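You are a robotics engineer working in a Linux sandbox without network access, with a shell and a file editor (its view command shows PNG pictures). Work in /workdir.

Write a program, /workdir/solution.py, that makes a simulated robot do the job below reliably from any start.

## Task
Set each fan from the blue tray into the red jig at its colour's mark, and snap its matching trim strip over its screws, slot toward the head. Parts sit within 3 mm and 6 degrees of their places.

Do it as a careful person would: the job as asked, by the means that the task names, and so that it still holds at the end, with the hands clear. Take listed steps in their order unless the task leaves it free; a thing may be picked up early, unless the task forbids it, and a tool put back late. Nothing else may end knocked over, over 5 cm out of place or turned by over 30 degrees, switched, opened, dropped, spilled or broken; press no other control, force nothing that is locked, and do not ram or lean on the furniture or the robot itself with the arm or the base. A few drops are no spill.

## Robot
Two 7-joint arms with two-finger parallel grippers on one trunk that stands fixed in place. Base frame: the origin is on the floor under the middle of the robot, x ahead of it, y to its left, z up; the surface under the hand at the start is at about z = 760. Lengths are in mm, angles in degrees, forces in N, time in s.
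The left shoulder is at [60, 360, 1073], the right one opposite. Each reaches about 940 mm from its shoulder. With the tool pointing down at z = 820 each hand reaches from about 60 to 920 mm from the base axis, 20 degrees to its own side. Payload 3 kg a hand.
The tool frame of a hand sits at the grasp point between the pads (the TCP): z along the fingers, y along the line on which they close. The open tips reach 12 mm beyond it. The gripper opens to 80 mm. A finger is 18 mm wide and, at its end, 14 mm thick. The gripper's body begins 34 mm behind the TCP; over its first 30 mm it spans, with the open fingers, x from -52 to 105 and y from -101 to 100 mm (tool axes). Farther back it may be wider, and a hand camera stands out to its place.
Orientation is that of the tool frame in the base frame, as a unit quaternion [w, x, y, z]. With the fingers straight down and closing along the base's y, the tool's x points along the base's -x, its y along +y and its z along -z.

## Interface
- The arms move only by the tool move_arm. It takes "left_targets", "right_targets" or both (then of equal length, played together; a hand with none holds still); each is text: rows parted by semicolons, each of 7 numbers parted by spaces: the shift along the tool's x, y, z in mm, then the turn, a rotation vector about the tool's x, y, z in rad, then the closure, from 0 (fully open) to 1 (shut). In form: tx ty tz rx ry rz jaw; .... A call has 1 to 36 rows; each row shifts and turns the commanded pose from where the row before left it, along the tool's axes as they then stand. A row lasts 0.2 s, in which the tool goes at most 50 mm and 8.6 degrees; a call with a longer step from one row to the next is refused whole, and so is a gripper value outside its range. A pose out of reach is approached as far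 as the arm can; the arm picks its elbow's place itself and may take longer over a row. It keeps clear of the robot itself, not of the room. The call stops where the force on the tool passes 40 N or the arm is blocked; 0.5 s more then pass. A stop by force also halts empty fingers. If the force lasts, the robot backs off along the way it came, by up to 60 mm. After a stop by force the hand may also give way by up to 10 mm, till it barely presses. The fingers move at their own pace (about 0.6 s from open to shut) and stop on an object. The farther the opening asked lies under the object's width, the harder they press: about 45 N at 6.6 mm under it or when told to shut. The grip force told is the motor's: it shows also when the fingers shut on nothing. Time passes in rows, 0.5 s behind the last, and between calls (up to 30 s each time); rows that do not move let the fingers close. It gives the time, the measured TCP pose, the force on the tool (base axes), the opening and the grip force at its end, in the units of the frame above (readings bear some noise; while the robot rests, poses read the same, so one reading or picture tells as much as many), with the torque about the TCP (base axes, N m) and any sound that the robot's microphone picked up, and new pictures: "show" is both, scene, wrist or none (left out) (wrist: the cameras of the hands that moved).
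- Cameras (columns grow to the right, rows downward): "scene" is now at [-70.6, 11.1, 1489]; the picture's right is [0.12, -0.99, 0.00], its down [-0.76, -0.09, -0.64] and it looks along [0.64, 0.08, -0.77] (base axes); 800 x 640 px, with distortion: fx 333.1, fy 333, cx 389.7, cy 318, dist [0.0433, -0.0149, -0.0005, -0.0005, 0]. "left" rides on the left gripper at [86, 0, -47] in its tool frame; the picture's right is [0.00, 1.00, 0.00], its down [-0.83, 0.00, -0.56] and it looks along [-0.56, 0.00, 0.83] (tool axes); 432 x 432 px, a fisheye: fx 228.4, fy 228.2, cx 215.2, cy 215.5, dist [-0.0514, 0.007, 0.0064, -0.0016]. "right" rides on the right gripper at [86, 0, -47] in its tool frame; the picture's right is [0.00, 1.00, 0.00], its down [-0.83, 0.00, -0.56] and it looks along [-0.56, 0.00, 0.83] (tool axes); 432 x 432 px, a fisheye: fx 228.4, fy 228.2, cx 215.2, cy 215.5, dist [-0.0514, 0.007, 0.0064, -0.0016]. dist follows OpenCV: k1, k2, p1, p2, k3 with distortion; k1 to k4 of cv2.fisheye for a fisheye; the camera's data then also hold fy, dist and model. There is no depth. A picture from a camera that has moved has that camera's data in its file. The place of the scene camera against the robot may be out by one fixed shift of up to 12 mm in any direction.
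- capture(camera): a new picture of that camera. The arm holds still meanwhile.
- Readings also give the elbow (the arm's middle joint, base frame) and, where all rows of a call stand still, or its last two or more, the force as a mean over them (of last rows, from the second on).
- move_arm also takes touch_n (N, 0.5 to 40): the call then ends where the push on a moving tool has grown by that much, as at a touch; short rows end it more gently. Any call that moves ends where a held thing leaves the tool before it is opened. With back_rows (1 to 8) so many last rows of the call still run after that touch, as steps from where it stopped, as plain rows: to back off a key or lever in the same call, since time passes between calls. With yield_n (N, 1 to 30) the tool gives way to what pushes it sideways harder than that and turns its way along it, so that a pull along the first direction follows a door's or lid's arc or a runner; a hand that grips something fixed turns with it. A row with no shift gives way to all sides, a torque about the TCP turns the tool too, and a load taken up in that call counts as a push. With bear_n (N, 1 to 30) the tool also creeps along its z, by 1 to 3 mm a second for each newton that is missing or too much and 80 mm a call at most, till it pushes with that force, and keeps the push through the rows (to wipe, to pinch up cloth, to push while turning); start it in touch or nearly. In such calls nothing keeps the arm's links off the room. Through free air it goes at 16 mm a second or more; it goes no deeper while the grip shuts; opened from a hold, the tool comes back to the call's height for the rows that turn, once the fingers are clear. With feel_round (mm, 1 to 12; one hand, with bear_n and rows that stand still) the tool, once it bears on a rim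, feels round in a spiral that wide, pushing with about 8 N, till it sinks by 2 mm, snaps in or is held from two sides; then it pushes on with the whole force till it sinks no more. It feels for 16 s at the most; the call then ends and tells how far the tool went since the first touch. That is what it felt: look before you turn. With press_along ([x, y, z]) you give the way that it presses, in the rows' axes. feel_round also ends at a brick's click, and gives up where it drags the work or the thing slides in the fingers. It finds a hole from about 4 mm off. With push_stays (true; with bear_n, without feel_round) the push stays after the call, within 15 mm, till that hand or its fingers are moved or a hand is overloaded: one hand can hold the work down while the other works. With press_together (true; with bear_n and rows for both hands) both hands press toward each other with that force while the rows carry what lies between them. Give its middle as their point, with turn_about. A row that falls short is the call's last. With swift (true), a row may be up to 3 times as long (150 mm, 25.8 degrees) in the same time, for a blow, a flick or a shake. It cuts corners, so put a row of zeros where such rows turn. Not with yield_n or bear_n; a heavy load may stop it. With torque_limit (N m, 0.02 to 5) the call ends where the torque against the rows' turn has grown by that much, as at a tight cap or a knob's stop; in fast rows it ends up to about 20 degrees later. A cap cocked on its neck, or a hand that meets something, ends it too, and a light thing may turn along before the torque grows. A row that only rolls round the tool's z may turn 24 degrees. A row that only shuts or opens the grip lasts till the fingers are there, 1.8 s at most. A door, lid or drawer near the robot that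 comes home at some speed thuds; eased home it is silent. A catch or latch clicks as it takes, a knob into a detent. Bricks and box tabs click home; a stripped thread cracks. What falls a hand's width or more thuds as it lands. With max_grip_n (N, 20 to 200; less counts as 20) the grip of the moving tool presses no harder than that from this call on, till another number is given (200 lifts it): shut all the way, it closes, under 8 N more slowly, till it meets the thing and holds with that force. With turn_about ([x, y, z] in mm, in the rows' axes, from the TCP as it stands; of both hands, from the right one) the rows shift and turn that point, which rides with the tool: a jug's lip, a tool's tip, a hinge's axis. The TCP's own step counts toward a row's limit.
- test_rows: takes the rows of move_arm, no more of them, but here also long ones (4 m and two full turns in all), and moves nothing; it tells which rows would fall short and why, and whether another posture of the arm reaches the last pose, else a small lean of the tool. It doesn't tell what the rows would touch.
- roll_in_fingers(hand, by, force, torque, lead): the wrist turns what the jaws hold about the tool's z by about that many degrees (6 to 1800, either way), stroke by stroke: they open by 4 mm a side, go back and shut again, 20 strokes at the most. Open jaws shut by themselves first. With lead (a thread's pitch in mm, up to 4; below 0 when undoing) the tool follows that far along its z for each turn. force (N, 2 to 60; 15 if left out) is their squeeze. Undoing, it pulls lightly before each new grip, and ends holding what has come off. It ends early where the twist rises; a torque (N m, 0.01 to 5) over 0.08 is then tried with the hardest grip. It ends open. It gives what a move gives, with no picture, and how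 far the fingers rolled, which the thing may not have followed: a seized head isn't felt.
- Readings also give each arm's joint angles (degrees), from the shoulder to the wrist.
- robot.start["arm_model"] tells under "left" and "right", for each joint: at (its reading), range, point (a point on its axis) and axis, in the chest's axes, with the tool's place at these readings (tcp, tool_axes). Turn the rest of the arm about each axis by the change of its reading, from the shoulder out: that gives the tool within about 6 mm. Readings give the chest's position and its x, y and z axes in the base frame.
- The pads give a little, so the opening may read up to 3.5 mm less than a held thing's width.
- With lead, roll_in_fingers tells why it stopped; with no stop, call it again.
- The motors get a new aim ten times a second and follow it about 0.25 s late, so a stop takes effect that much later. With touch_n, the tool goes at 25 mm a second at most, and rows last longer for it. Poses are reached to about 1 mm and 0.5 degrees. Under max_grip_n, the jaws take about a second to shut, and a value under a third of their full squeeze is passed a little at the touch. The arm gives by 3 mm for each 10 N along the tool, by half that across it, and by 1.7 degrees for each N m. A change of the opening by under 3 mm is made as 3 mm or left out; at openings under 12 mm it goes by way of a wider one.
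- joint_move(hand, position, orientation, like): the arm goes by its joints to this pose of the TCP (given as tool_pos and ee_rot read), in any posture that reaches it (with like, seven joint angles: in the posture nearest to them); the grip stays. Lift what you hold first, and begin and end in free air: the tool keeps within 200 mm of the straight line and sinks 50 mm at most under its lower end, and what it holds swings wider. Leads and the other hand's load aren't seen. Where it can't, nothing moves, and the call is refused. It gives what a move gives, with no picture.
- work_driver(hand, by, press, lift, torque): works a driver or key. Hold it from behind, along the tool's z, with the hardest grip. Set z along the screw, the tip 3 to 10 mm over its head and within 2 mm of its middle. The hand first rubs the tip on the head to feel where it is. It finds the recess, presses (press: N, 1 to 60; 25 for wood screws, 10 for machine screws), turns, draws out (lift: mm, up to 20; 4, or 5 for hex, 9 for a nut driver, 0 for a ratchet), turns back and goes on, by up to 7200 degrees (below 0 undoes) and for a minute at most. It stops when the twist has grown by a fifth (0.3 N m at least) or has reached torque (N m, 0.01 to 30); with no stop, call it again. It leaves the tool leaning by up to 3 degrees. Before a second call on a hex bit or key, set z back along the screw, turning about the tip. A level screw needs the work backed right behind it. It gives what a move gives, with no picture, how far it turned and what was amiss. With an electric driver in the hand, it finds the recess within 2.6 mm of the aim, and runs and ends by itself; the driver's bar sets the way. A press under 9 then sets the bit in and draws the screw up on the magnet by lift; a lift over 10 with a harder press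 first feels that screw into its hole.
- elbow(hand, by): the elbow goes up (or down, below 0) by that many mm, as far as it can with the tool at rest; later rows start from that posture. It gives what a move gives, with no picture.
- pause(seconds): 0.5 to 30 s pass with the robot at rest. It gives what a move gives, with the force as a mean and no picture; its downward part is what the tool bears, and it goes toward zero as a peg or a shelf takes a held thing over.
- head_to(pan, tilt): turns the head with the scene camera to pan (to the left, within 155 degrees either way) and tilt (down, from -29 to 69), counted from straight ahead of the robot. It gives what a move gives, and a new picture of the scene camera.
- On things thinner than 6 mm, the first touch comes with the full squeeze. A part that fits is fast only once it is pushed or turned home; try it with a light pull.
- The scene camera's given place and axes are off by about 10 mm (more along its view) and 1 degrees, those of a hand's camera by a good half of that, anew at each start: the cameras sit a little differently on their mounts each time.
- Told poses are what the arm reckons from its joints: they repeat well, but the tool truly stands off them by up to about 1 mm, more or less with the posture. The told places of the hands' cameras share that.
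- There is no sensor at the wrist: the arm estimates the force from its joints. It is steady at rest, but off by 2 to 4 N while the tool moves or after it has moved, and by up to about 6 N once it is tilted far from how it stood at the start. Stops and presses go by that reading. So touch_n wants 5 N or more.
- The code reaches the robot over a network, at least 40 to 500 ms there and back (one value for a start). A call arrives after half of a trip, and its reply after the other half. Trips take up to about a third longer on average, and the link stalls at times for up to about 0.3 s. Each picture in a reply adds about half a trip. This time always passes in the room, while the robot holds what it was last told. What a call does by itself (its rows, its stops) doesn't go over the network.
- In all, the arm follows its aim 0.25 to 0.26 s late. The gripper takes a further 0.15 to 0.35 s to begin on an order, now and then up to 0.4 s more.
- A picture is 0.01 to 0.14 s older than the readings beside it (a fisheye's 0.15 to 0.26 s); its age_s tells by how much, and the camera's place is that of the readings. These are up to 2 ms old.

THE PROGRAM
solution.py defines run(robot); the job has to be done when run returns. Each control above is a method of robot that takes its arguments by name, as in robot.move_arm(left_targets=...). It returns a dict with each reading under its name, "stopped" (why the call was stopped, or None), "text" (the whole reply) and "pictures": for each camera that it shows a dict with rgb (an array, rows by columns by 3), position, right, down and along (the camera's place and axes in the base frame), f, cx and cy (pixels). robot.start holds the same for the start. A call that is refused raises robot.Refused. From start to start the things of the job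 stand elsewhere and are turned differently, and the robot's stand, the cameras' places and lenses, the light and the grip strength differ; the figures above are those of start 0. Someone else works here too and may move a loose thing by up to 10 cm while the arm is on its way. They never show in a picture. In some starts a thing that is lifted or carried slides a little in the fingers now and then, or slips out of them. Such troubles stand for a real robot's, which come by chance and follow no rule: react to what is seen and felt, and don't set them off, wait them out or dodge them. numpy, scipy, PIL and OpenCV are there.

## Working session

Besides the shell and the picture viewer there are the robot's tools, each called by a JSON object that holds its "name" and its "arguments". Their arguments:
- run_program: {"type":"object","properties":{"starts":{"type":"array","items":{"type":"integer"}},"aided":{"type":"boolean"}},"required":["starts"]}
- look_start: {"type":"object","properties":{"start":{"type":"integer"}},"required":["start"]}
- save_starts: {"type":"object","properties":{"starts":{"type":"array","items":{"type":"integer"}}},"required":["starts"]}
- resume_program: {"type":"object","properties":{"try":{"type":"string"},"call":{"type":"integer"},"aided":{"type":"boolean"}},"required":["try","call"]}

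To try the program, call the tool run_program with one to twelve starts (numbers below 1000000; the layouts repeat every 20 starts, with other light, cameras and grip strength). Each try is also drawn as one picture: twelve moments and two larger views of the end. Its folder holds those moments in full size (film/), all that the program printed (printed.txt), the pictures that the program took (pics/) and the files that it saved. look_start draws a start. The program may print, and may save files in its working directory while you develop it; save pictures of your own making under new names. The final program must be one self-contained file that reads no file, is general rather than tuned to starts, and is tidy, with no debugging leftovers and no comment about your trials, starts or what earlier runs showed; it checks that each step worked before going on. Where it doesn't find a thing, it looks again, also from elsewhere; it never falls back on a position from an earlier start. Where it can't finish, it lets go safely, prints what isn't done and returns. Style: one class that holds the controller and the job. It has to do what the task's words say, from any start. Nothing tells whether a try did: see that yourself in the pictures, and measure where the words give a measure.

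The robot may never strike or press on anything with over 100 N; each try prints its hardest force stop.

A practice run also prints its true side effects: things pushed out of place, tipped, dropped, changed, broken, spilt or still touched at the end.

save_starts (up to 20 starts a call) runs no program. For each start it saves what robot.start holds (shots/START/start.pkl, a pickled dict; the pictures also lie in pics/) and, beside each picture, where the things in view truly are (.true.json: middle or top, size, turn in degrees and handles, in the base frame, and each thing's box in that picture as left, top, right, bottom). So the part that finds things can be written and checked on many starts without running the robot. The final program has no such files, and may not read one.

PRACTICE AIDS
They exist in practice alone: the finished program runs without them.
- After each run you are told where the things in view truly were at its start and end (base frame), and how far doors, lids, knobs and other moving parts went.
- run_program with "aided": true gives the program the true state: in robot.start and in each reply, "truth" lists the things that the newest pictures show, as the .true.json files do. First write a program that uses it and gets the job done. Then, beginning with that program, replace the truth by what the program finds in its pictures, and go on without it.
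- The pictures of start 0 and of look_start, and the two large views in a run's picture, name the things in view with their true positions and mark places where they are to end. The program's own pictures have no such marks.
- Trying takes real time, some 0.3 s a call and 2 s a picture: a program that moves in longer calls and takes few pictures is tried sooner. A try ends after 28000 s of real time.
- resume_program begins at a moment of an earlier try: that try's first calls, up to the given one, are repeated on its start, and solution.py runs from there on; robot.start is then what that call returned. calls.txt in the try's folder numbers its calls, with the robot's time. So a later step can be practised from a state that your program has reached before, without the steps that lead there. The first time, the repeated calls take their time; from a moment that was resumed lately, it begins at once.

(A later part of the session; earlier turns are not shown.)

```bash
cd /workdir/dev; ls; wc -l main.py job.py; cat build.sh; cat cfg.py
```

```text
ba.py
ba0.pkl
ba_fan.py
ba_jig.py
ba_strip.py
base.py
build.sh
cfg.py
collect.py
core.py
debug.py
dg.py
drops.py
ed.py
ev.py
exp1.py
exp_flip.py
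exp_res.py
exp_strip.py
exp_tip.py
explore1.py
explore2.py
explore3.py
job.py
job_v1.py
job_v2.py
job_v3.py
job_v4.py
job_v5.py
landed.py
main.py
main_v1.py
main_v2.py
main_v3.py
main_v4.py
main_v5.py
q.py
res.py
sheet.py
show.py
st.py
state.py
t_a.py
t_b.py
t_bare.py
t_box.py
t_cal.py
t_clips.py
t_col.py
t_col2.py
t_det.py
t_dim.py
t_loc.py
t_mask.py
t_nest.py
t_nest2.py
t_nest3.py
t_plan.py
t_res.py
t_sat.py
t_shape.py
t_slide.py
t_st.py
t_st2.py
t_sv.py
t_up.py
t_up2.py
t_x.py
t_y.py
t_y2.py
t_y3.py
t_zoom.py
vis.py
  428 main.py
  635 job.py
 1063 total
#!/bin/sh
cd /workdir/dev; cat main.py job.py "$@" > ../solution.py; python -c "import ast;ast.parse(open('../solution.py').read())"
DROP={"fan":0.6,"trim strip":0.6}; DROP_SEED=13
```

```bash
cd /workdir/dev; cat main.py
```

```text
"""Sets each fan into the jig at its colour's mark and snaps its trim strip on.

The left hand carries the fans, the right hand the strips. Each hand first calibrates its camera on the
jig's plate; parts are then placed by fitting their outlines to its pictures. Lengths are in mm, angles in
degrees, and poses are 4 x 4 matrices in the base frame.
"""
from contextlib import suppress
from types import SimpleNamespace

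import cv2
import numpy as np
from numpy.linalg import inv, norm
from scipy.ndimage import gaussian_filter1d
from scipy.spatial.transform import Rotation


def frame(x=0.0, y=0.0, z=0.0, yaw=0.0, pitch=0.0, roll=0.0):
    """The pose with this place and these angles."""
    pose = np.eye(4)
    pose[:3, :3] = Rotation.from_euler("ZYX", [yaw, pitch, roll], degrees=True).as_matrix()
    pose[:3, 3] = x, y, z
    return pose


def angles(pose):
    """Yaw, pitch and roll of a pose."""
    return np.degrees([np.arctan2(pose[1, 0], pose[0, 0]), np.arcsin(np.clip(-pose[2, 0], -1, 1)),
                       np.arctan2(pose[2, 1], pose[2, 2])])


def numbers(pose):
    """The arguments that make `frame` give this pose."""
    return np.r_[pose[:3, 3], angles(pose)]


def twist(six):
    """The pose made by a shift and a rotation vector."""
    pose = np.eye(4)
    pose[:3, :3] = cv2.Rodrigues(np.radians(six[3:6]))[0]
    pose[:3, 3] = six[:3]
    return pose


def apply(pose, points):
    return np.asarray(points, float) @ pose[:3, :3].T + pose[:3, 3]


def gap(one, other):
    """The distance and the angle between two poses."""
    between = inv(one) @ other
    return norm(between[:3, 3]), np.degrees(Rotation.from_matrix(between[:3, :3]).magnitude())


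def near(one, other, distance, angle):
    return all(np.less_equal(gap(one, other), (distance, angle)))


def patch(xs, ys, z=0.0):
    """A grid of points on a level plane."""
    return np.stack(np.meshgrid(xs, ys, [z], indexing="ij"), -1)[:, :, 0].astype(float)


def stadium(length, width):
    """Points and outward normals round a slot shape with round ends."""
    straight, radius = (length - width) / 2, width / 2
    along = np.linspace(-straight, straight, int(straight / 1.25) + 1)
    arc = np.linspace(-np.pi / 2, np.pi / 2, 13)[1:-1]
    side = np.tile([0.0, 1.0, 0.0], (len(along), 1))
    end = np.stack([np.cos(arc), np.sin(arc), 0 * arc], 1)
    spine = np.outer(np.r_[along, along, [straight] * len(arc), [-straight] * len(arc)], [1, 0, 0])
    normals = np.vstack([side, -side, end, -end])
    return spine + radius * normals, normals


def rectangle(length, width):
    """Points and outward normals round a rectangle."""
    xs, ys = (np.arange(1.5 - size / 2, size / 2 - 1, 3) for size in (length, width))
    rows = [(x, way * width / 2, 0, 0, way, 0) for way in (-1, 1) for x in xs]
    rows += [(way * length / 2, y, 0, way, 0, 0) for way in (-1, 1) for y in ys]
    return np.hsplit(np.array(rows, float), 2)


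def prism(length, width, top, bottom, pose=np.eye(4)):
    """The corners of an upright body on a slot shape."""
    rim = stadium(length, width)[0]
    rim = rim[np.abs(rim[:, 0]) > (length - width) / 2 - 0.1]
    return apply(pose, np.vstack([rim + (0, 0, top), rim + (0, 0, bottom)]))


DOWN = frame(pitch=180)
SIDE = {"left": 1, "right": -1}
OTHER = {"left": "right", "right": "left"}
SHOULDER = {"left": (60, 360), "right": (60, -360)}
MIDDLE_YAW = {"left": -50, "right": 50}
TIP = 12.0
COLOURS = ("yellow", "pink", "purple", "blue")

# The jig's frame lies in the middle of its plate's top face, x pointing away from the marks.
NESTS = (-114, -38, 38, 114)
HOME = frame(-26.3, 0, 47.3)
LANE = -16.0
MAT_DEPTH = 170.0

# A shade is a hue and a saturation.
# A pattern lists boxes (x0, x1, y0, y1): first those that have the thing's shade, then those that have not.
JIG = SimpleNamespace(
    level=767.0, outline=rectangle(198, 306), shade=(7, 0.62),
    pattern=([(-72, 40, y - 14, y + 14) for y in NESTS],
             [(-72, 40, y - 8, y + 8) for y in range(-152, 153, 76)] + [(-104, -88, -130, 130), (58, 76, -130, 130)]))

# In the fingers' way, as boxes (x0, x1, y0, y1, top): the table, the plates, the strips' posts, the nests, a set fan.
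FIXTURES = ([(-999, 999, -999, 999, -7), (-99, 99, -153, 153, 0), (-55, 40, -363, -187, -2.5)]
            + [(x - 3, x + 3, y - 4.5, y + 4.5, 11) for x in (-28, 12) for y in (-209, -253, -297, -341)]
            + [box for y in NESTS for box in ((-78, 46, y - 18, y + 18, 10), (-78, -72, y - 18, y + 18, 24))]
            + [(x, x + 31, y + side - 4, y + side + 4, 24) for y in NESTS for x in (-72, 3) for side in (-16, 16)])
SET_FAN = np.array([(-71, 50, -12, 12, 50), (48, 103, -30, 30, 52), (57, 94, -30, 30, 60)])

# The two kinds of part.
# Shape: the width and height of its `section`, the `middle` of what is gripped, the `centre` of the whole, an
#   `outline` over a wall of some `thickness`, solid `bodies`, and `blanks`, faces that lack its colour.
# Looks: its `shades`, how much paler and deeper they may be (`tints`), and its `pattern`.
# Lying: its usual `levels` over the plate, the `slants` that it may rest at, and the `tilt` that counts as level.
# Gripping: the fingers' `opening` and usual `grip`; else `holds` along it and `leans` of the tool, with a `bite`
#   that may fall short by `slack`.
# Moving: the heights to `carry` it at, over empty and over full nests, to `hover` at over its `seat`, and a `clear`
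#   place to lay it on.

# A fan's frame lies in the middle of the dark channel that holds its screws, x pointing to the head.
HEAD = frame(101.5, 0, -17, roll=-90)
FAN = SimpleNamespace(
    name="fan", hand="left",
    section=(24.0, 39.6), middle=frame(12, 0, -17.4), centre=(42, 0, -17), outline=stadium(71, 9.34), thickness=0.0,
    bodies=[prism(114, 24, 2.4, -37.2, frame(x=12)), prism(55, 55, 19.5, -28.5, HEAD)],
    blanks=[(prism(71, 9.3, 0, 0), (0, 0, 1)), (prism(55, 55, 30, 19.5, HEAD), (0, 1, 0))],
    shades={"yellow": (47, 0.54), "pink": (355, 0.23), "purple": (264, 0.32), "blue": (208, 0.34)}, tints=(1.0, 0.5),
    pattern=([(x, x + 32, y, y + 4.4) for x in (-32, 0) for y in (-10.7, 6.3)] + [(-44, -39, -4, 4), (40, 48, -5, 5)],
             [(-33, -12, -3, 3), (-12, 12, -3, 3), (12, 33, -3, 3)]),
    levels=(36, 47), slants=((0, 0), (0, 90), (0, 180), (0, -90)), tilt=(9, 9),
    opening=38, grip=frame(3, 0, -10.5), holds=(-9, -36, 40), leans=(0,), bite=20, slack=11,
    carry=(75, 112), hover=28, seat=frame(), clear=(-5, 720))

# A strip's frame lies in the middle of its top face, x pointing to the slot.
STRIP = SimpleNamespace(
    name="trim strip", hand="right",
    section=(14.4, 2.4), middle=frame(z=-1.2), centre=(0, 0, 0), outline=stadium(85.2, 14.4), thickness=2.2,
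    bodies=[prism(85.2, 14.4, 0, -2.4)], blanks=[],
    shades={"yellow": (45, 0.76), "pink": (344, 0.47), "purple": (263, 0.51), "blue": (215, 0.64)}, tints=(0.22, 0.65),
    pattern=([(-38, -14, -5, 5), (-14, 14, -5, 5), (14, 38, -5, 5)],
             [(-36, 36, -15, -10), (-36, 36, 10, 15), (-54, -47, -5, 5), (47, 54, -5, 5)]),
    levels=(0, 13, 50), slants=((0, 0), (0, 50), (0, -50), (45, 0), (75, 0)), tilt=(16, 25),
    opening=22, grip=frame(z=TIP - 3), holds=sorted(range(-33, 34, 3), key=abs), leans=(0, 3, 6, 9), bite=4, slack=4.5,
    carry=(36, 61), hover=11, seat=frame(z=2.4), clear=(110, -275))


def camera_pose(picture):
    pose = frame(*picture["position"])
    axes = np.stack([picture[axis] for axis in ("right", "down", "along")], 1)
    pose[:3, :3] = Rotation.from_matrix(axes).as_matrix()
    return pose


def make_view(picture, pose, balance=1.0):
    """A picture with its camera's pose and lens."""
    rgb = (picture["rgb"] * balance).astype(np.float32)
    hsv = cv2.cvtColor(cv2.GaussianBlur(rgb, (0, 0), 0.7), cv2.COLOR_RGB2HSV)
    return SimpleNamespace(rgb=rgb, hsv=hsv, pose=pose, fisheye=picture["model"] == "fisheye", dist=picture["dist"],
                           focal=(picture["f"], picture["fy"]), centre=(picture["cx"], picture["cy"]))


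def pixels(view, points):
    """Where points, given in the camera's frame, lie in its picture."""
    x, y, z = np.moveaxis(points, -1, 0)
    k = view.dist
    if view.fisheye:
        radius = np.maximum(np.hypot(x, y), 1e-9)
        off_axis = np.minimum(np.arctan2(radius, z), 1.3)
        square = off_axis ** 2
        scale = off_axis * (1 + square * (k[0] + square * (k[1] + square * (k[2] + square * k[3])))) / radius
        x, y = x * scale, y * scale
    else:
        x, y = x / np.maximum(z, 1e-3), y / np.maximum(z, 1e-3)
        square = np.minimum(x * x + y * y, 3.0)
        scale = 1 + square * (k[0] + square * (k[1] + square * k[4]))
        x, y = (x * scale + 2 * k[2] * x * y + k[3] * (square + 2 * x * x),
                y * scale + 2 * k[3] * x * y + k[2] * (square + 2 * y * y))
    return np.stack([x, y], -1) * view.focal + view.centre


def sample(image, spots):
    """The image's values at these pixel positions; zero outside it."""
    spots = np.clip(spots, -9, 9999).astype(np.float32)
    if spots.ndim == 2:
        return cv2.remap(image, spots[None], None, cv2.INTER_LINEAR)[0]
    return cv2.remap(image, spots, None, cv2.INTER_LINEAR)


def values_at(view, image, pose, points):
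    """The image's values at points that are given in the frame `pose`."""
    return sample(image, pixels(view, apply(inv(view.pose) @ pose, points)))


def colour_at(view, pose, points):
    return np.median(values_at(view, view.rgb, pose, points), (0, 1))


def likeness(view, shade, tints=(0.65, 0.65)):
    """How much each pixel is like a shade, from 0 to 1."""
    hue, saturation, value = np.moveaxis(view.hsv, -1, 0)
    off_hue = ((hue - shade[0] + 180) % 360 - 180) / 20
    deeper = np.log(np.maximum(saturation, 0.01) / shade[1])
    off_saturation = deeper / np.where(deeper < 0, *tints)
    return (np.exp(-off_hue ** 4 - off_saturation ** 4) * np.clip(value / 20 - 1, 0, 1)).astype(np.float32)


def in_sight(view, past_fingers):
    """The part of a hand's picture that shows the room, with or without the band that the fingers stand in."""
    rows, columns = np.indices(view.rgb.shape[:2]) / len(view.rgb) - 0.5
    clear = (rows < 0.39) if past_fingers else (rows < 0.135) | ((np.abs(columns) > 0.255) & (rows < 0.26))
    return (clear & (np.hypot(rows, columns) < 0.527)).astype(np.float32)


def search(view, image, pattern, centre, radius, step, yaws):
    """The score and the pose of the best match of a pattern on the level plane round `centre`."""
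    ticks = np.arange(-radius, radius + 1e-6, step)
    grid = patch(ticks, ticks)
    plan = values_at(view, image, frame(*centre), grid)
    middle = radius / step

    def mean_over(turned, box):
        x0, x1, y0, y1 = np.array(box) / step
        blurred = cv2.blur(turned, (int(y1 - y0) | 1, int(x1 - x0) | 1))
        return np.roll(blurred, (-round((x0 + x1) / 2), -round((y0 + y1) / 2)), (0, 1))

    matches = []
    for yaw in yaws:
        turned = cv2.warpAffine(plan, cv2.getRotationMatrix2D((middle, middle), -yaw, 1), plan.shape)
        inside, outside = (np.array([mean_over(turned, box) for box in boxes]) for boxes in pattern)
        score = (inside.min(0) + inside.mean(0) - outside.max(0) - outside.mean(0)) / 2
        best = np.unravel_index(np.argmax(score), score.shape)
        matches.append((float(score[best]), yaw, best))
    score, yaw, best = max(matches)
    return score, frame(*centre, yaw) @ frame(*grid[best])


def facing(view, pose, outline):
    """How squarely the wall under each point of an outline faces the camera, as a cosine."""
    points, normals = outline
    rays = (inv(pose) @ view.pose)[:3, 3] - points
    return np.sum(rays * normals, 1) / norm(rays, axis=1)


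def plate_edge(view, pose):
    """The outline of the jig's plate, bright on the table, where nothing coloured touches it."""
    _, saturation, value = np.moveaxis(view.hsv, -1, 0)
    coloured = cv2.dilate(((saturation > 0.3) & (saturation * value > 22)).astype(np.float32), np.ones((7, 7)))
    sharp = facing(view, pose, JIG.outline) < 0.1
    return SimpleNamespace(view=view, image=view.rgb.mean(2), clear=in_sight(view, False) * (1 - coloured),
                           points=JIG.outline[0][sharp], normals=JIG.outline[1][sharp], contrast=6)


def part_edge(view, pose, part, colour):
    """The outline of a fan's dark channel, or that of a strip's deep colour."""
    phases = np.radians([0, 120, 240]) - np.radians(part.shades[colour][0])
    along, across = (view.rgb @ wave(phases).astype(np.float32) for wave in (np.cos, np.sin))
    depth = along - np.maximum(np.abs(across) - 0.2 * np.abs(along), 0)
    points, normals = part.outline
    lowered = np.outer(facing(view, pose, part.outline) > 0, [0, 0, part.thickness])
    return SimpleNamespace(view=view, image=-(view.rgb.mean(2) + 2 * depth) if part is FAN else np.maximum(depth, 0),
                           clear=in_sight(view, True), points=points - lowered, normals=normals, contrast=2.5)


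def trace(edge, to_camera, reach):
    """Looks along the normals of an outline for the places where the edge's image falls off."""
    spots = pixels(edge.view, apply(to_camera, edge.points))
    along = pixels(edge.view, apply(to_camera, edge.points + 0.2 * np.cross([0, 0, 1], edge.normals))) - spots
    along /= np.maximum(norm(along, axis=1, keepdims=True), 1e-9)
    across = along[:, ::-1] * [1, -1]
    outward = pixels(edge.view, apply(to_camera, edge.points + 0.2 * edge.normals)) - spots
    across *= np.sign(np.sum(outward * across, 1, keepdims=True))
    steps = np.arange(-reach - 2, reach + 2.1, 0.5)
    lines = spots[:, None] + steps[:, None] * across[:, None]
    profile = np.mean([sample(edge.image, lines + side * along[:, None]) for side in (-1.2, 0, 1.2)], 0)
    slope = -2 * gaussian_filter1d(profile, 1.3, axis=1, order=1)
    height = profile - profile.min(1, keepdims=True)
    crests = (slope > np.roll(slope, 1, 1)) & (slope >= np.roll(slope, -1, 1)) & (slope > edge.contrast)
    peak = np.argmax((crests * slope * height ** 2)[:, 4:-4], 1) + 4
    before, top, after = (slope[np.arange(len(peak)), peak + k] for k in (-1, 0, 1))
    crest = crests[np.arange(len(peak)), peak]
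    offset = steps[peak] + 0.25 * (before - after) / np.minimum(before - 2 * top + after, -1e-6)
    found = spots + np.where(crest, offset, 0)[:, None] * across
    seen = sample(edge.clear, found) > 0.99
    good = seen & crest
    return edge.points[good], found[good], across[good], int(seen.sum())


def fit_edges(edges, place, spread, reaches):
    """Fits outlines to pictures, looking ever fewer pixels (`reaches`) to their sides.

    place(unknowns) gives each edge's model-to-camera pose, and spread is how far each unknown may be off zero.
    Blur may swell an outline by a fraction of a pixel, which is fitted too.
    Returns the unknowns, the number of outline points that agree, and the number of those in sight.
    """
    spread = np.r_[spread, 0.3]
    scaled = np.zeros(len(spread))
    for reach in reaches:
        traces = [trace(edge, pose, reach) for edge, pose in zip(edges, place((scaled * spread)[:-1]))]

        def misses(guess):
            *unknowns, swell = guess * spread
            return np.concatenate([np.sum((pixels(edge.view, apply(pose, points)) - found) * across, 1) + swell
                                   for edge, pose, (points, found, across, _) in zip(edges, place(unknowns), traces)])

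        miss = misses(scaled)
        slopes = np.stack([(misses(scaled + 0.01 * unit) - miss) / 0.01 for unit in np.eye(len(scaled))], 1)
        noise = 0.2 * reach
        step = np.zeros(len(scaled))
        for softness in (4, 2, 1, 1, 1):
            weight = 1 / (noise ** 2 * (1 + ((miss + slopes @ step) / (softness * noise)) ** 2))
            normal = slopes.T @ (weight[:, None] * slopes) + np.eye(len(scaled))
            step = -np.linalg.solve(normal, slopes.T @ (weight * miss) + scaled)
        scaled += step
    return (scaled * spread)[:-1], int(np.sum(np.abs(misses(scaled)) < 0.8)), sum(seen for *_, seen in traces)


def measure(views, part, colour, guess, spread, reaches=(8, 5, 3, 2, 2)):
    """A part's pose fitted to views from a guess, and the share of its outline that agrees with them."""
    edges = [part_edge(view, guess, part, colour) for view in views]
    to_cameras = np.array([inv(view.pose) @ guess for view in views])
    change, agreeing, _ = fit_edges(edges, lambda six: to_cameras @ twist(six), spread, reaches)
    return guess @ twist(change), agreeing / (len(views) * len(part.outline[0]))


def headed(view, part, colour, pose):
    """The pose or its reverse, whichever points with its x to the fan's head or to the strip's slot."""
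    ways = (pose, pose @ frame(yaw=180))
    if part is FAN:
        image = likeness(view, FAN.shades[colour])
        places = (patch(range(50, 62, 2), range(-5, 6, 2), 2), patch(range(85, 110, 4), range(-18, 19, 4), 8))
        ahead, behind = (sum(values_at(view, image, way, points).mean() for points in places) for way in ways)
    else:
        slots = (values_at(view, view.rgb, way, patch(np.arange(26, 36.1, 0.5), range(-2, 3))).mean(1) for way in ways)
        ahead, behind = (np.abs(slot - np.linspace(slot[0], slot[-1], len(slot))).sum(1).max() for slot in slots)
    return ways[int(behind > ahead)]


def rolled(part, pose, by):
    """A part's pose, rolled about its length."""
    return pose @ part.middle @ frame(roll=by) @ inv(part.middle)


def dark_middle(view, pose):
    """Whether a strip's place is darker in the middle than at its edges, as clips or an open channel make it."""
    bright = values_at(view, view.rgb.mean(2), pose, patch(np.arange(-24, 24.1, 0.5), (-5.5, 5.5, -1.5, 0, 1.5)))
    return gaussian_filter1d(bright[:, 2:].mean(1) / (bright[:, :2].min(1) + 1), 2).min() < 0.8


def detect(view, part, colour, centre, radius, heights):
    """The pose of a part that lies upright round `centre` at about one of these heights, or None."""
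    image = likeness(view, part.shades[colour])
    standing_out = view.rgb.mean(2) + 1 if part is FAN else view.hsv[..., 1] + 0.01
    image *= (standing_out / cv2.dilate(standing_out, np.ones((11, 11)))) ** 2
    matches = [search(view, image, part.pattern, (*centre[:2], height), radius + 60, 1.5, range(-88, 92, 4))
               for height in heights]
    fits = [measure([view], part, colour, guess, (4, 4, 8, 1, 3, 4), (4, 3, 2, 2))
            for score, guess in matches if score > 0.2]
    pose, share = max(fits, key=lambda fit: fit[1], default=(None, 0))
    return headed(view, part, colour, pose) if share > 0.6 else None


def locate(views, part, colour, centre, radius, heights):
    """The pose of a part that may lie any way round, found by its silhouettes, and how well they agree, up to 1."""
    ticks = np.linspace(-radius - 130, radius + 130, 300)
    step, grid = ticks[1] - ticks[0], patch(ticks, ticks) + centre
    votes = [(2 * likeness(view, part.shades[colour], part.tints) - 1) * in_sight(view, False) for view in views]
    plans = [values_at(view, image, frame(), grid) for view, image in zip(views, votes)]
    pieces = [(corners, None) for corners in part.bodies] + part.blanks
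    drawn = np.zeros(grid.shape[:2], np.uint8)

    def agreement(sixes):
        turns = Rotation.from_euler("ZYX", sixes[:, 3:], degrees=True).as_matrix().transpose(0, 2, 1)
        gained, covered = np.zeros((2, len(sixes)))
        for view, plan in zip(views, plans):
            eye, shapes = view.pose[:3, 3], []
            for corners, outward in pieces:
                rays = (corners - part.middle[:3, 3]) @ turns + sixes[:, None, :3] - eye
                spots = eye + rays * (centre[2] - eye[2]) / np.minimum(rays[..., 2:], -20) - grid[0, 0]
                shown = np.ones(len(sixes)) if outward is None else np.sum(rays[:, 0] * (outward @ turns), 1) < 0
                shapes.append((np.int32(spots[..., 1::-1] * 16 / step), shown, int(outward is None)))
            for k in range(len(sixes)):
                drawn[:] = 0
                for spots, shown, ink in shapes:
                    if shown[k]:
                        cv2.fillConvexPoly(drawn, cv2.convexHull(spots[k]), ink, shift=4)
                area = cv2.countNonZero(drawn)
                gained[k] += area * cv2.mean(plan, drawn)[0]
                covered[k] += area
        return np.c_[sixes, gained, gained / (covered + 1)]

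    rng = np.random.default_rng(0)
    eye, finds = views[0].pose[:3, 3], []
    likely = grid[(cv2.erode(plans[0], np.ones((3, 3))) > 0.3) & (norm(grid - centre, axis=2) < radius)]
    for pitch, roll in part.slants if len(likely) else ():
        rays = rng.choice(likely, 1000) - eye
        places = eye + rays * (rng.uniform(*heights, (1000, 1)) - eye[2]) / rays[:, 2:]
        tried = agreement(np.c_[places, rng.uniform(-1, 1, (1000, 3)) * (180, 15, 15) + (0, pitch, roll)])
        for size in np.geomspace(1, 0.04, 18):
            best = tried[np.argsort(-tried[:, 6])[:int(20 * size) + 2]]
            changes = size * rng.normal(0, (10, 10, 10, 10, 10, 20), (90, 6)) * (rng.random((90, 6)) < 0.5)
            tried = np.vstack([best, agreement(rng.choice(best, 90)[:, :6] + changes)])
        finds.append(tried[np.argmax(tried[:, 6])])
    *six, _, share = max(finds, key=lambda find: find[6], default=np.zeros(8))
    return frame(*six) @ inv(part.middle), share


def identify(views, part, colour, centre, radius, heights):
    """The pose of a part round `centre`, or None, and whether that is more than a glimpse.

    A fan whose channel is hidden is placed by its silhouettes.
    """
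    located, share = locate(views, part, colour, centre, radius, (heights[0] - 40, heights[-1] + 35))
    located = rolled(part, located, 180 * (part is STRIP and located[2, 2] < 0))
    guesses = [located] + [detect(view, part, colour, centre, radius, heights) for view in views]
    fits = [measure(views, part, colour, guess, (5, 5, 5, 15, 6, 4), (10, 6, 4, 3, 2, 2))
            for guess in guesses if guess is not None]
    pose, agreeing = max(fits, key=lambda fit: fit[1])
    if agreeing > 0.5:
        return headed(views[-1], part, colour, pose), True
    return located if share > 0.25 else None, part is FAN and share > 0.5
```

```bash
cd /workdir/dev; sed -n 1,330p job.py
```

```text
def levelled(pose, pitch=0, roll=0):
    """The pose with no more than this much pitch and roll."""
    limits = np.array([180, roll, pitch])
    turns = np.clip(Rotation.from_matrix(pose[:3, :3]).as_euler("ZXY", degrees=True), -limits, limits)
    return frame(*pose[:3, 3], turns[0], roll=turns[1]) @ frame(pitch=turns[2])


def raised(pose, by):
    return frame(z=by) @ pose


def leaning(tips, by):
    """The tool's pose with its fingertips at `tips`, leaning toward the robot to clear the fans' heads."""
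    place = frame(*tips[:3, 3])
    return place @ frame(pitch=-by) @ inv(place) @ tips @ frame(z=TIP) @ DOWN


def underside(opening):
    """Points on the fingertips, the knuckles and the gripper's body, in the tool's frame."""
    faces = (patch(np.linspace(-10, 10, 6), opening / 2 + np.linspace(0, 15, 5), TIP),
             patch((-10, 0, 10), [opening / 2 + 22], -10), patch(range(-52, 106, 13), range(0, 102, 20), -34))
    half = np.vstack([face.reshape(-1, 3) for face in faces])
    return np.vstack([half, half * (1, -1, 1)])


def lies_level(part, pose):
    return all(np.abs(angles(pose)[1:]) < part.tilt)


def wrist_yaw(hand, yaw):
    """A yaw as the wrist gets there, within half a turn of the middle of its range."""
    return (yaw - MIDDLE_YAW[hand] + 180) % 360 - 180 + MIDDLE_YAW[hand]


def way_round(hand, pose):
    """No turn, or half a turn where gripping along the pose's x would bring the wrist near its stops."""
    return frame(yaw=180 * (abs(wrist_yaw(hand, angles(pose)[0]) - MIDDLE_YAW[hand]) > 115))


class FanJob:
    """The controller of the two arms, and the job. A step that fails its check raises RuntimeError."""

    def __init__(self, robot):
        self.robot = robot
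        self.reading = robot.start
        self.heard = ""
        self.closure = dict.fromkeys(SIDE, 0.0)
        self.told_mount = {hand: inv(self.tool(hand)) @ camera_pose(robot.start["pictures"][hand]) for hand in SIDE}
        self.mount = {}
        self.balance = dict.fromkeys(SIDE, 1.0)
        self.rough_jig = None
        self.jig = {}
        self.nest = {}
        self.last_seen = {}
        self.misses = 0
        self.taken_at = {}
        self.stuck = False
        self.rng = np.random.default_rng(0)
        self.set_fans = set()
        self.seats = {}
        self.snapped = set()

    # Moving and looking

    def tool(self, hand):
        w, x, y, z = self.reading[f"{hand}_ee_rot"]
        pose = frame(*self.reading[f"{hand}_tool_pos"])
        pose[:3, :3] = Rotation.from_quat([x, y, z, w]).as_matrix()
        return pose

    def send(self, hand, rows, **options):
        """Plays rows of shifts and turns, and tells why they were stopped, if they were."""
        for first in range(0, len(rows), 36):
            batch = [(*row, self.closure[hand]) for row in rows[first:first + 36]]
            text = "; ".join(" ".join(f"{number:.5f}" for number in row) for row in batch)
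            self.reading = self.robot.move_arm(**{f"{hand}_targets": text}, **options)
            self.heard += str(self.reading.get("heard") or "")
            if self.reading["stopped"]:
                break
        return self.reading["stopped"]

    def move(self, hand, *stations, step=35.0, **options):
        """Takes the tool straight from one pose to the next, and tells why it was stopped, if it was."""
        poses = [self.tool(hand)]
        for station in stations:
            begin, end = numbers(poses[-1] @ DOWN), numbers(station @ DOWN)
            begin[3], end[3] = wrist_yaw(hand, begin[3]), wrist_yaw(hand, end[3])
            count = int(max(norm((end - begin)[:3]) / step, np.abs(end - begin)[3:].sum() / 8)) + 1
            poses += [frame(*six) @ DOWN for six in np.linspace(begin, end, count + 1)[1:]] + [station]
        ways = [inv(one) @ other for one, other in zip(poses, poses[1:])]
        rows = [(*way[:3, 3], *Rotation.from_matrix(way[:3, :3]).as_rotvec()) for way in ways]
        return self.send(hand, rows, **options)

    def follow(self, hand, *stations, step=35.0, within=8.0):
        """Takes the tool along a way that is expected to be free."""
        for way in (stations, stations[-1:]):
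            stopped = self.move(hand, *way, step=step)
            if stopped:
                raise RuntimeError(stopped.split(";")[0])
            if near(self.tool(hand), stations[-1], within, within):
                return
        raise RuntimeError(f"the {hand} arm does not reach there")

    def go(self, hand, pose, within=8.0):
        """Takes the tool to a pose through free air, passing high over the parts where the way is long."""
        here, height = self.tool(hand), JIG.level + 130
        far = norm((here - pose)[:2, 3]) > 50 or gap(here, pose)[1] > 20
        over = [raised(end, height - end[2, 3]) for end in (here, pose) if far and end[2, 3] < height - 10]
        self.follow(hand, *over, pose, within=within)

    def lower(self, hand, pose, force=10):
        """Takes the tool gently to a pose where it may meet something, and tells whether it got there."""
        self.move(hand, pose, step=4, touch_n=force)
        return near(self.tool(hand), pose, 2.5, 3)

    def lift(self, hand, by):
        self.follow(hand, raised(self.tool(hand), by), step=25)

    def fingers(self, hand, opening):
        self.closure[hand] = 1 - opening / 80
        self.send(hand, [(0,) * 6] * 5)

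    def look(self, hand, pose=None):
        """A view from the hand's camera, taken from as near to a pose as the tool gets, or from where it stands."""
        if pose is not None:
            self.go(hand, pose, within=np.inf)
        self.reading = self.robot.pause(seconds=0.5)
        picture = self.robot.capture(camera=hand)["pictures"][hand]
        view = make_view(picture, self.tool(hand) @ self.mount[hand], self.balance[hand])
        view.tool = self.tool(hand)
        return view

    def parked(self, hand):
        """The pose of a hand that waits high up at its own side."""
        return frame(500, self.jig[hand][1, 3] + 400 * SIDE[hand], 1040) @ DOWN

    def unwind(self, hand):
        """Brings an arm whose shoulder has wound itself up back to the posture that it started in."""
        joints = f"{hand}_joint angles"
        if any(np.abs(self.reading[joints][1:3]) > (72, 36)):
            self.move(hand, raised(self.tool(hand), max(JIG.level + 200 - self.tool(hand)[2, 3], 0)))
            with suppress(self.robot.Refused):
                self.reading = self.robot.joint_move(hand=hand, position=self.parked(hand)[:3, 3].tolist(),
                                                     orientation=[0, 0, 1, 0], like=list(self.robot.start[joints]))

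    def park(self, hand):
        self.unwind(hand)
        if not near(self.tool(hand), self.parked(hand), 20, 10):
            self.go(hand, self.parked(hand))

    # The jig

    def find_jig(self):
        """Finds the jig roughly with the scene camera."""
        picture = self.robot.start["pictures"]["scene"]
        for pan in (0, 30, -30, None):
            view = make_view(picture, camera_pose(picture))
            red = likeness(view, JIG.shade)
            score, pose = search(view, red, JIG.pattern, (550, 0, JIG.level + 13), 600, 4, range(-88, 92, 4))
            if score > 0.7:
                self.rough_jig = raised(pose, -13)
                self.jig = dict.fromkeys(SIDE, self.rough_jig)
                return
            if pan is None:
                raise RuntimeError("the jig is not in sight")
            for hand, side in SIDE.items():
                self.go(hand, frame(350, 520 * side, 1080) @ DOWN)
            picture = self.robot.head_to(pan=pan, tilt=50)["pictures"]["scene"]

    def fit_camera(self, hand, views, reaches, height_spread):
        """Fits the camera's place on the hand and the plate's pose to views of it; gives the share that agrees."""
        jig, mount = self.jig[hand], self.mount[hand]
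        for view in views:
            view.pose = view.tool @ mount
        mount_spread, jig_spread = [8, 8, 12, 0.8, 0.8, 0.8], [12, 12, height_spread, 0.1, 0.1, 2]
        spread = mount_spread + jig_spread + [0.25, 0.25, 0.25, 0.05, 0.05, 0.05] * len(views)

        def place(x):
            cameras = [view.pose @ twist(x[12 + 6 * k:]) @ twist(x[:6]) for k, view in enumerate(views)]
            return inv(cameras) @ jig @ twist(x[6:12])

        change, agreeing, seen = fit_edges([plate_edge(view, jig) for view in views], place, spread, reaches)
        self.mount[hand], self.jig[hand] = mount @ twist(change[:6]), jig @ twist(change[6:12])
        return agreeing / max(seen, 1)

    def calibrate(self, hand):
        """Looks at the plate from several sides and touches it, to learn where it and the camera truly are."""
        side = SIDE[hand]
        self.closure[hand], self.mount[hand], self.jig[hand] = 1.0, self.told_mount[hand], self.rough_jig
        views = [self.look(hand, self.jig[hand] @ frame(10, 0, 170) @ DOWN)]
        *centre, yaw, _, _ = numbers(raised(self.jig[hand], 13))
        red = likeness(views[0], JIG.shade)
        score, pose = search(views[0], red, JIG.pattern, centre, 260, 2, yaw + np.arange(-8, 9))
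        if score < 0.5:
            raise RuntimeError("the jig is not under the hand")
        self.jig[hand] = raised(pose, -13)
        self.fit_camera(hand, views, (16, 8, 4, 2), 10)
        for spot in ((0, 0, 120, 70 * side), (10, 110 * side, 130), (0, 0, 120, -70 * side), (72, 76 * side, 55)):
            views.append(self.look(hand, self.jig[hand] @ frame(*spot) @ DOWN))
            self.fit_camera(hand, views, (24, 14, 8, 4, 2), 10)
        touched = self.move(hand, raised(self.tool(hand), -80), step=1.5, touch_n=7)
        missed = self.tool(hand)[2, 3] - TIP - self.jig[hand][2, 3]
        self.lift(hand, 100)
        self.jig[hand], self.mount[hand] = raised(self.jig[hand], missed), frame(z=-missed) @ self.mount[hand]
        if not touched or self.fit_camera(hand, views, (6, 3, 2, 2), 0.05) < 0.8:
            raise RuntimeError("the plate is not felt where it is seen")
        for view in views:
            view.pose = view.tool @ self.mount[hand]
        grey = colour_at(views[0], self.jig[hand], patch(range(55, 90, 5), range(-120, 121, 10)))
        self.balance[hand] = grey.mean() / grey
        self.read_marks(hand, views[0])

    def read_marks(self, hand, view):
        """Gives each colour the nest whose mark has it."""
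        marks = [colour_at(view, self.jig[hand], patch(range(-94, -85), range(y - 12, y + 13, 2))) for y in NESTS]
        hues = cv2.cvtColor(np.float32([marks * self.balance[hand]]), cv2.COLOR_RGB2HSV)[0, :, 0]
        for colour in COLOURS:
            off = np.abs((hues - FAN.shades[colour][0] + 180) % 360 - 180)
            if off.min() < 25:
                self.nest.setdefault(colour, NESTS[np.argmin(off)])

    def home(self, hand, colour):
        """The pose of a fan that lies home in its nest."""
        return self.jig[hand] @ frame(y=self.nest[colour]) @ HOME

    def stance(self, hand, colour):
        """How the tool stands to a part: straight down, or leaning where that brings a far nest within reach."""
        distance = norm(self.home(hand, colour)[:2, 3] - SHOULDER[hand])
        return frame(pitch=-np.interp(distance, (740, 800), (0, 11))) @ DOWN

    def views_of(self, hand, colour, pose):
        """Two views of a place on top of a fan, steep and slanting."""
        return [self.look(hand, pose @ frame(x, 0, z) @ self.stance(hand, colour)) for x, z in ((35, 65), (0, 32))]

    # Finding and taking parts

    def heights(self, part):
        return self.jig[part.hand][2, 3] + np.array(part.levels)

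    def places(self, part):
        """Places to look at, all along the table, beginning with the one where the part is kept."""
        return [apply(self.jig[part.hand], (0, aside * SIDE[part.hand], 0)) for aside in (320, 140, 500, -40, -220)]

    def look_down(self, hand, place, ahead, aside, height):
        x, _, level = self.jig[hand][:3, 3]
        return self.look(hand, frame(min(place[0] + ahead, x + 160), place[1] + aside, level + height) @ DOWN)

    def survey(self, part, colour):
        """The pose of a part that lies where it is kept, or None."""
        place = self.places(part)[0]
        return detect(self.look_down(part.hand, place, 0, 0, 210), part, colour, place, 200, self.heights(part))

    def find(self, part, colour):
        """The pose of a part, wherever and however it lies. What shows from afar is looked at again from close by."""
        hand, seen = part.hand, self.last_seen.get((part.name, colour))
        for place in ([] if seen is None else [apply(seen, part.centre)]) + self.places(part):
            for ahead, height, radius in ((-5, 190, 150), (25, 135, 50), (10, 135, 50)):
                centre = np.r_[place[:2], self.jig[hand][2, 3] + 25]
                offsets = (ahead, -70), (ahead, 70), (ahead + 45, 0)
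                views = [self.look_down(hand, centre, *offset, height) for offset in offsets]
                pose, sure = identify(views, part, colour, centre, radius, self.heights(part))
                if pose is None or (inv(self.jig[hand]) @ pose)[0, 3] > MAT_DEPTH:
                    break
                if sure and radius == 50:
                    self.last_seen[part.name, colour] = pose
                    return pose
                place = apply(pose, part.centre)
        raise RuntimeError("it is not in sight")

    def grip_on(self, part, colour, pose):
        """The tool's pose for gripping an upright part."""
        return levelled(pose, 30) @ part.grip @ self.stance(part.hand, colour) @ way_round(part.hand, pose)

    def approach(self, part, colour, expected):
        """Brings the open fingers close over a part, and gives its pose as measured from there."""
        hand = part.hand
        self.last_seen[part.name, colour] = expected
        self.closure[hand] = 1 - part.opening / 80
        spot = self.grip_on(part, colour, levelled(expected)) @ frame(x=-35)
        above = self.look(hand, raised(spot, max(70, JIG.level + 85 - spot[2, 3])))
        pose = detect(above, part, colour, expected[:3, 3], 40, [expected[2, 3], *self.heights(part)])
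        if pose is None or not near(expected, pose, 20, 15):
            pose, share = measure([above], part, colour, expected, (2, 2, 2, 2, 2, 2))
            if share < 0.6:
                raise RuntimeError("it is no longer where it was seen")
        close = raised(self.grip_on(part, colour, pose), part.hover + 3)
        self.follow(hand, raised(close, 45))
        self.lower(hand, close)
        views = [above, self.look(hand)]
        pose, share = measure(views, part, colour, levelled(pose, 30), (3, 3, 5, 1, 4, 3))
        if share < 0.7:
            raise RuntimeError("its place could not be measured")
        return rolled(part, pose, 180 * (part is STRIP and dark_middle(views[1], pose)))

    def holds(self, hand, part):
        return -4 < self.reading[f"{hand}_gripper_width"] - part.section[0] < 1.5

    def in_hand(self, part, colour, guess):
        """The held part's pose in the tool's frame, as the hand's camera shows it now."""
        view = self.look(part.hand)
        expected = view.tool @ guess
        pose, share = measure([view], part, colour, expected, (0.7, 1, 0.7, 0.5, 0.7, 1), (3, 2, 2))
        slides = [frame(x=along, pitch=pitch) for along in range(-8, 9, 4) for pitch in range(-12, 13, 4)]
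        slid = [measure([view], part, colour, expected @ slide, (4, 1, 4, 0.5, 5, 2), (4, 3, 2, 2))
                for slide in slides if share < 0.9]
        pose, share = max([(pose, share)] + [fit for fit in slid if fit[1] > share + 0.1], key=lambda fit: fit[1])
        if share < 0.5 or not self.holds(part.hand, part):
            raise RuntimeError("it does not lie in the fingers as it should")
        return inv(view.tool) @ pose

    def take(self, part, colour, pose):
        """Grips an upright part. Gives its pose in the tool's frame, and the pose that the camera shows for that."""
        hand = part.hand
        if not self.lower(hand, self.grip_on(part, colour, pose), 8):
            raise RuntimeError("something is in the fingers' way")
        self.fingers(hand, 0)
        self.taken_at[hand] = self.tool(hand)
        if not self.holds(hand, part):
            self.fingers(hand, part.opening)
            raise RuntimeError("the fingers did not close on it")
        held = inv(self.tool(hand)) @ levelled(pose, 30)
        shown = self.in_hand(part, colour, held)
        across = inv(held) @ shown
        self.misses = 0
        return held @ frame(y=across[1, 3], yaw=angles(across)[0]), shown

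    def headroom(self, hand, poses, points):
        """For each pose, how far points that ride on it stay above the fixtures and the set fans."""
```

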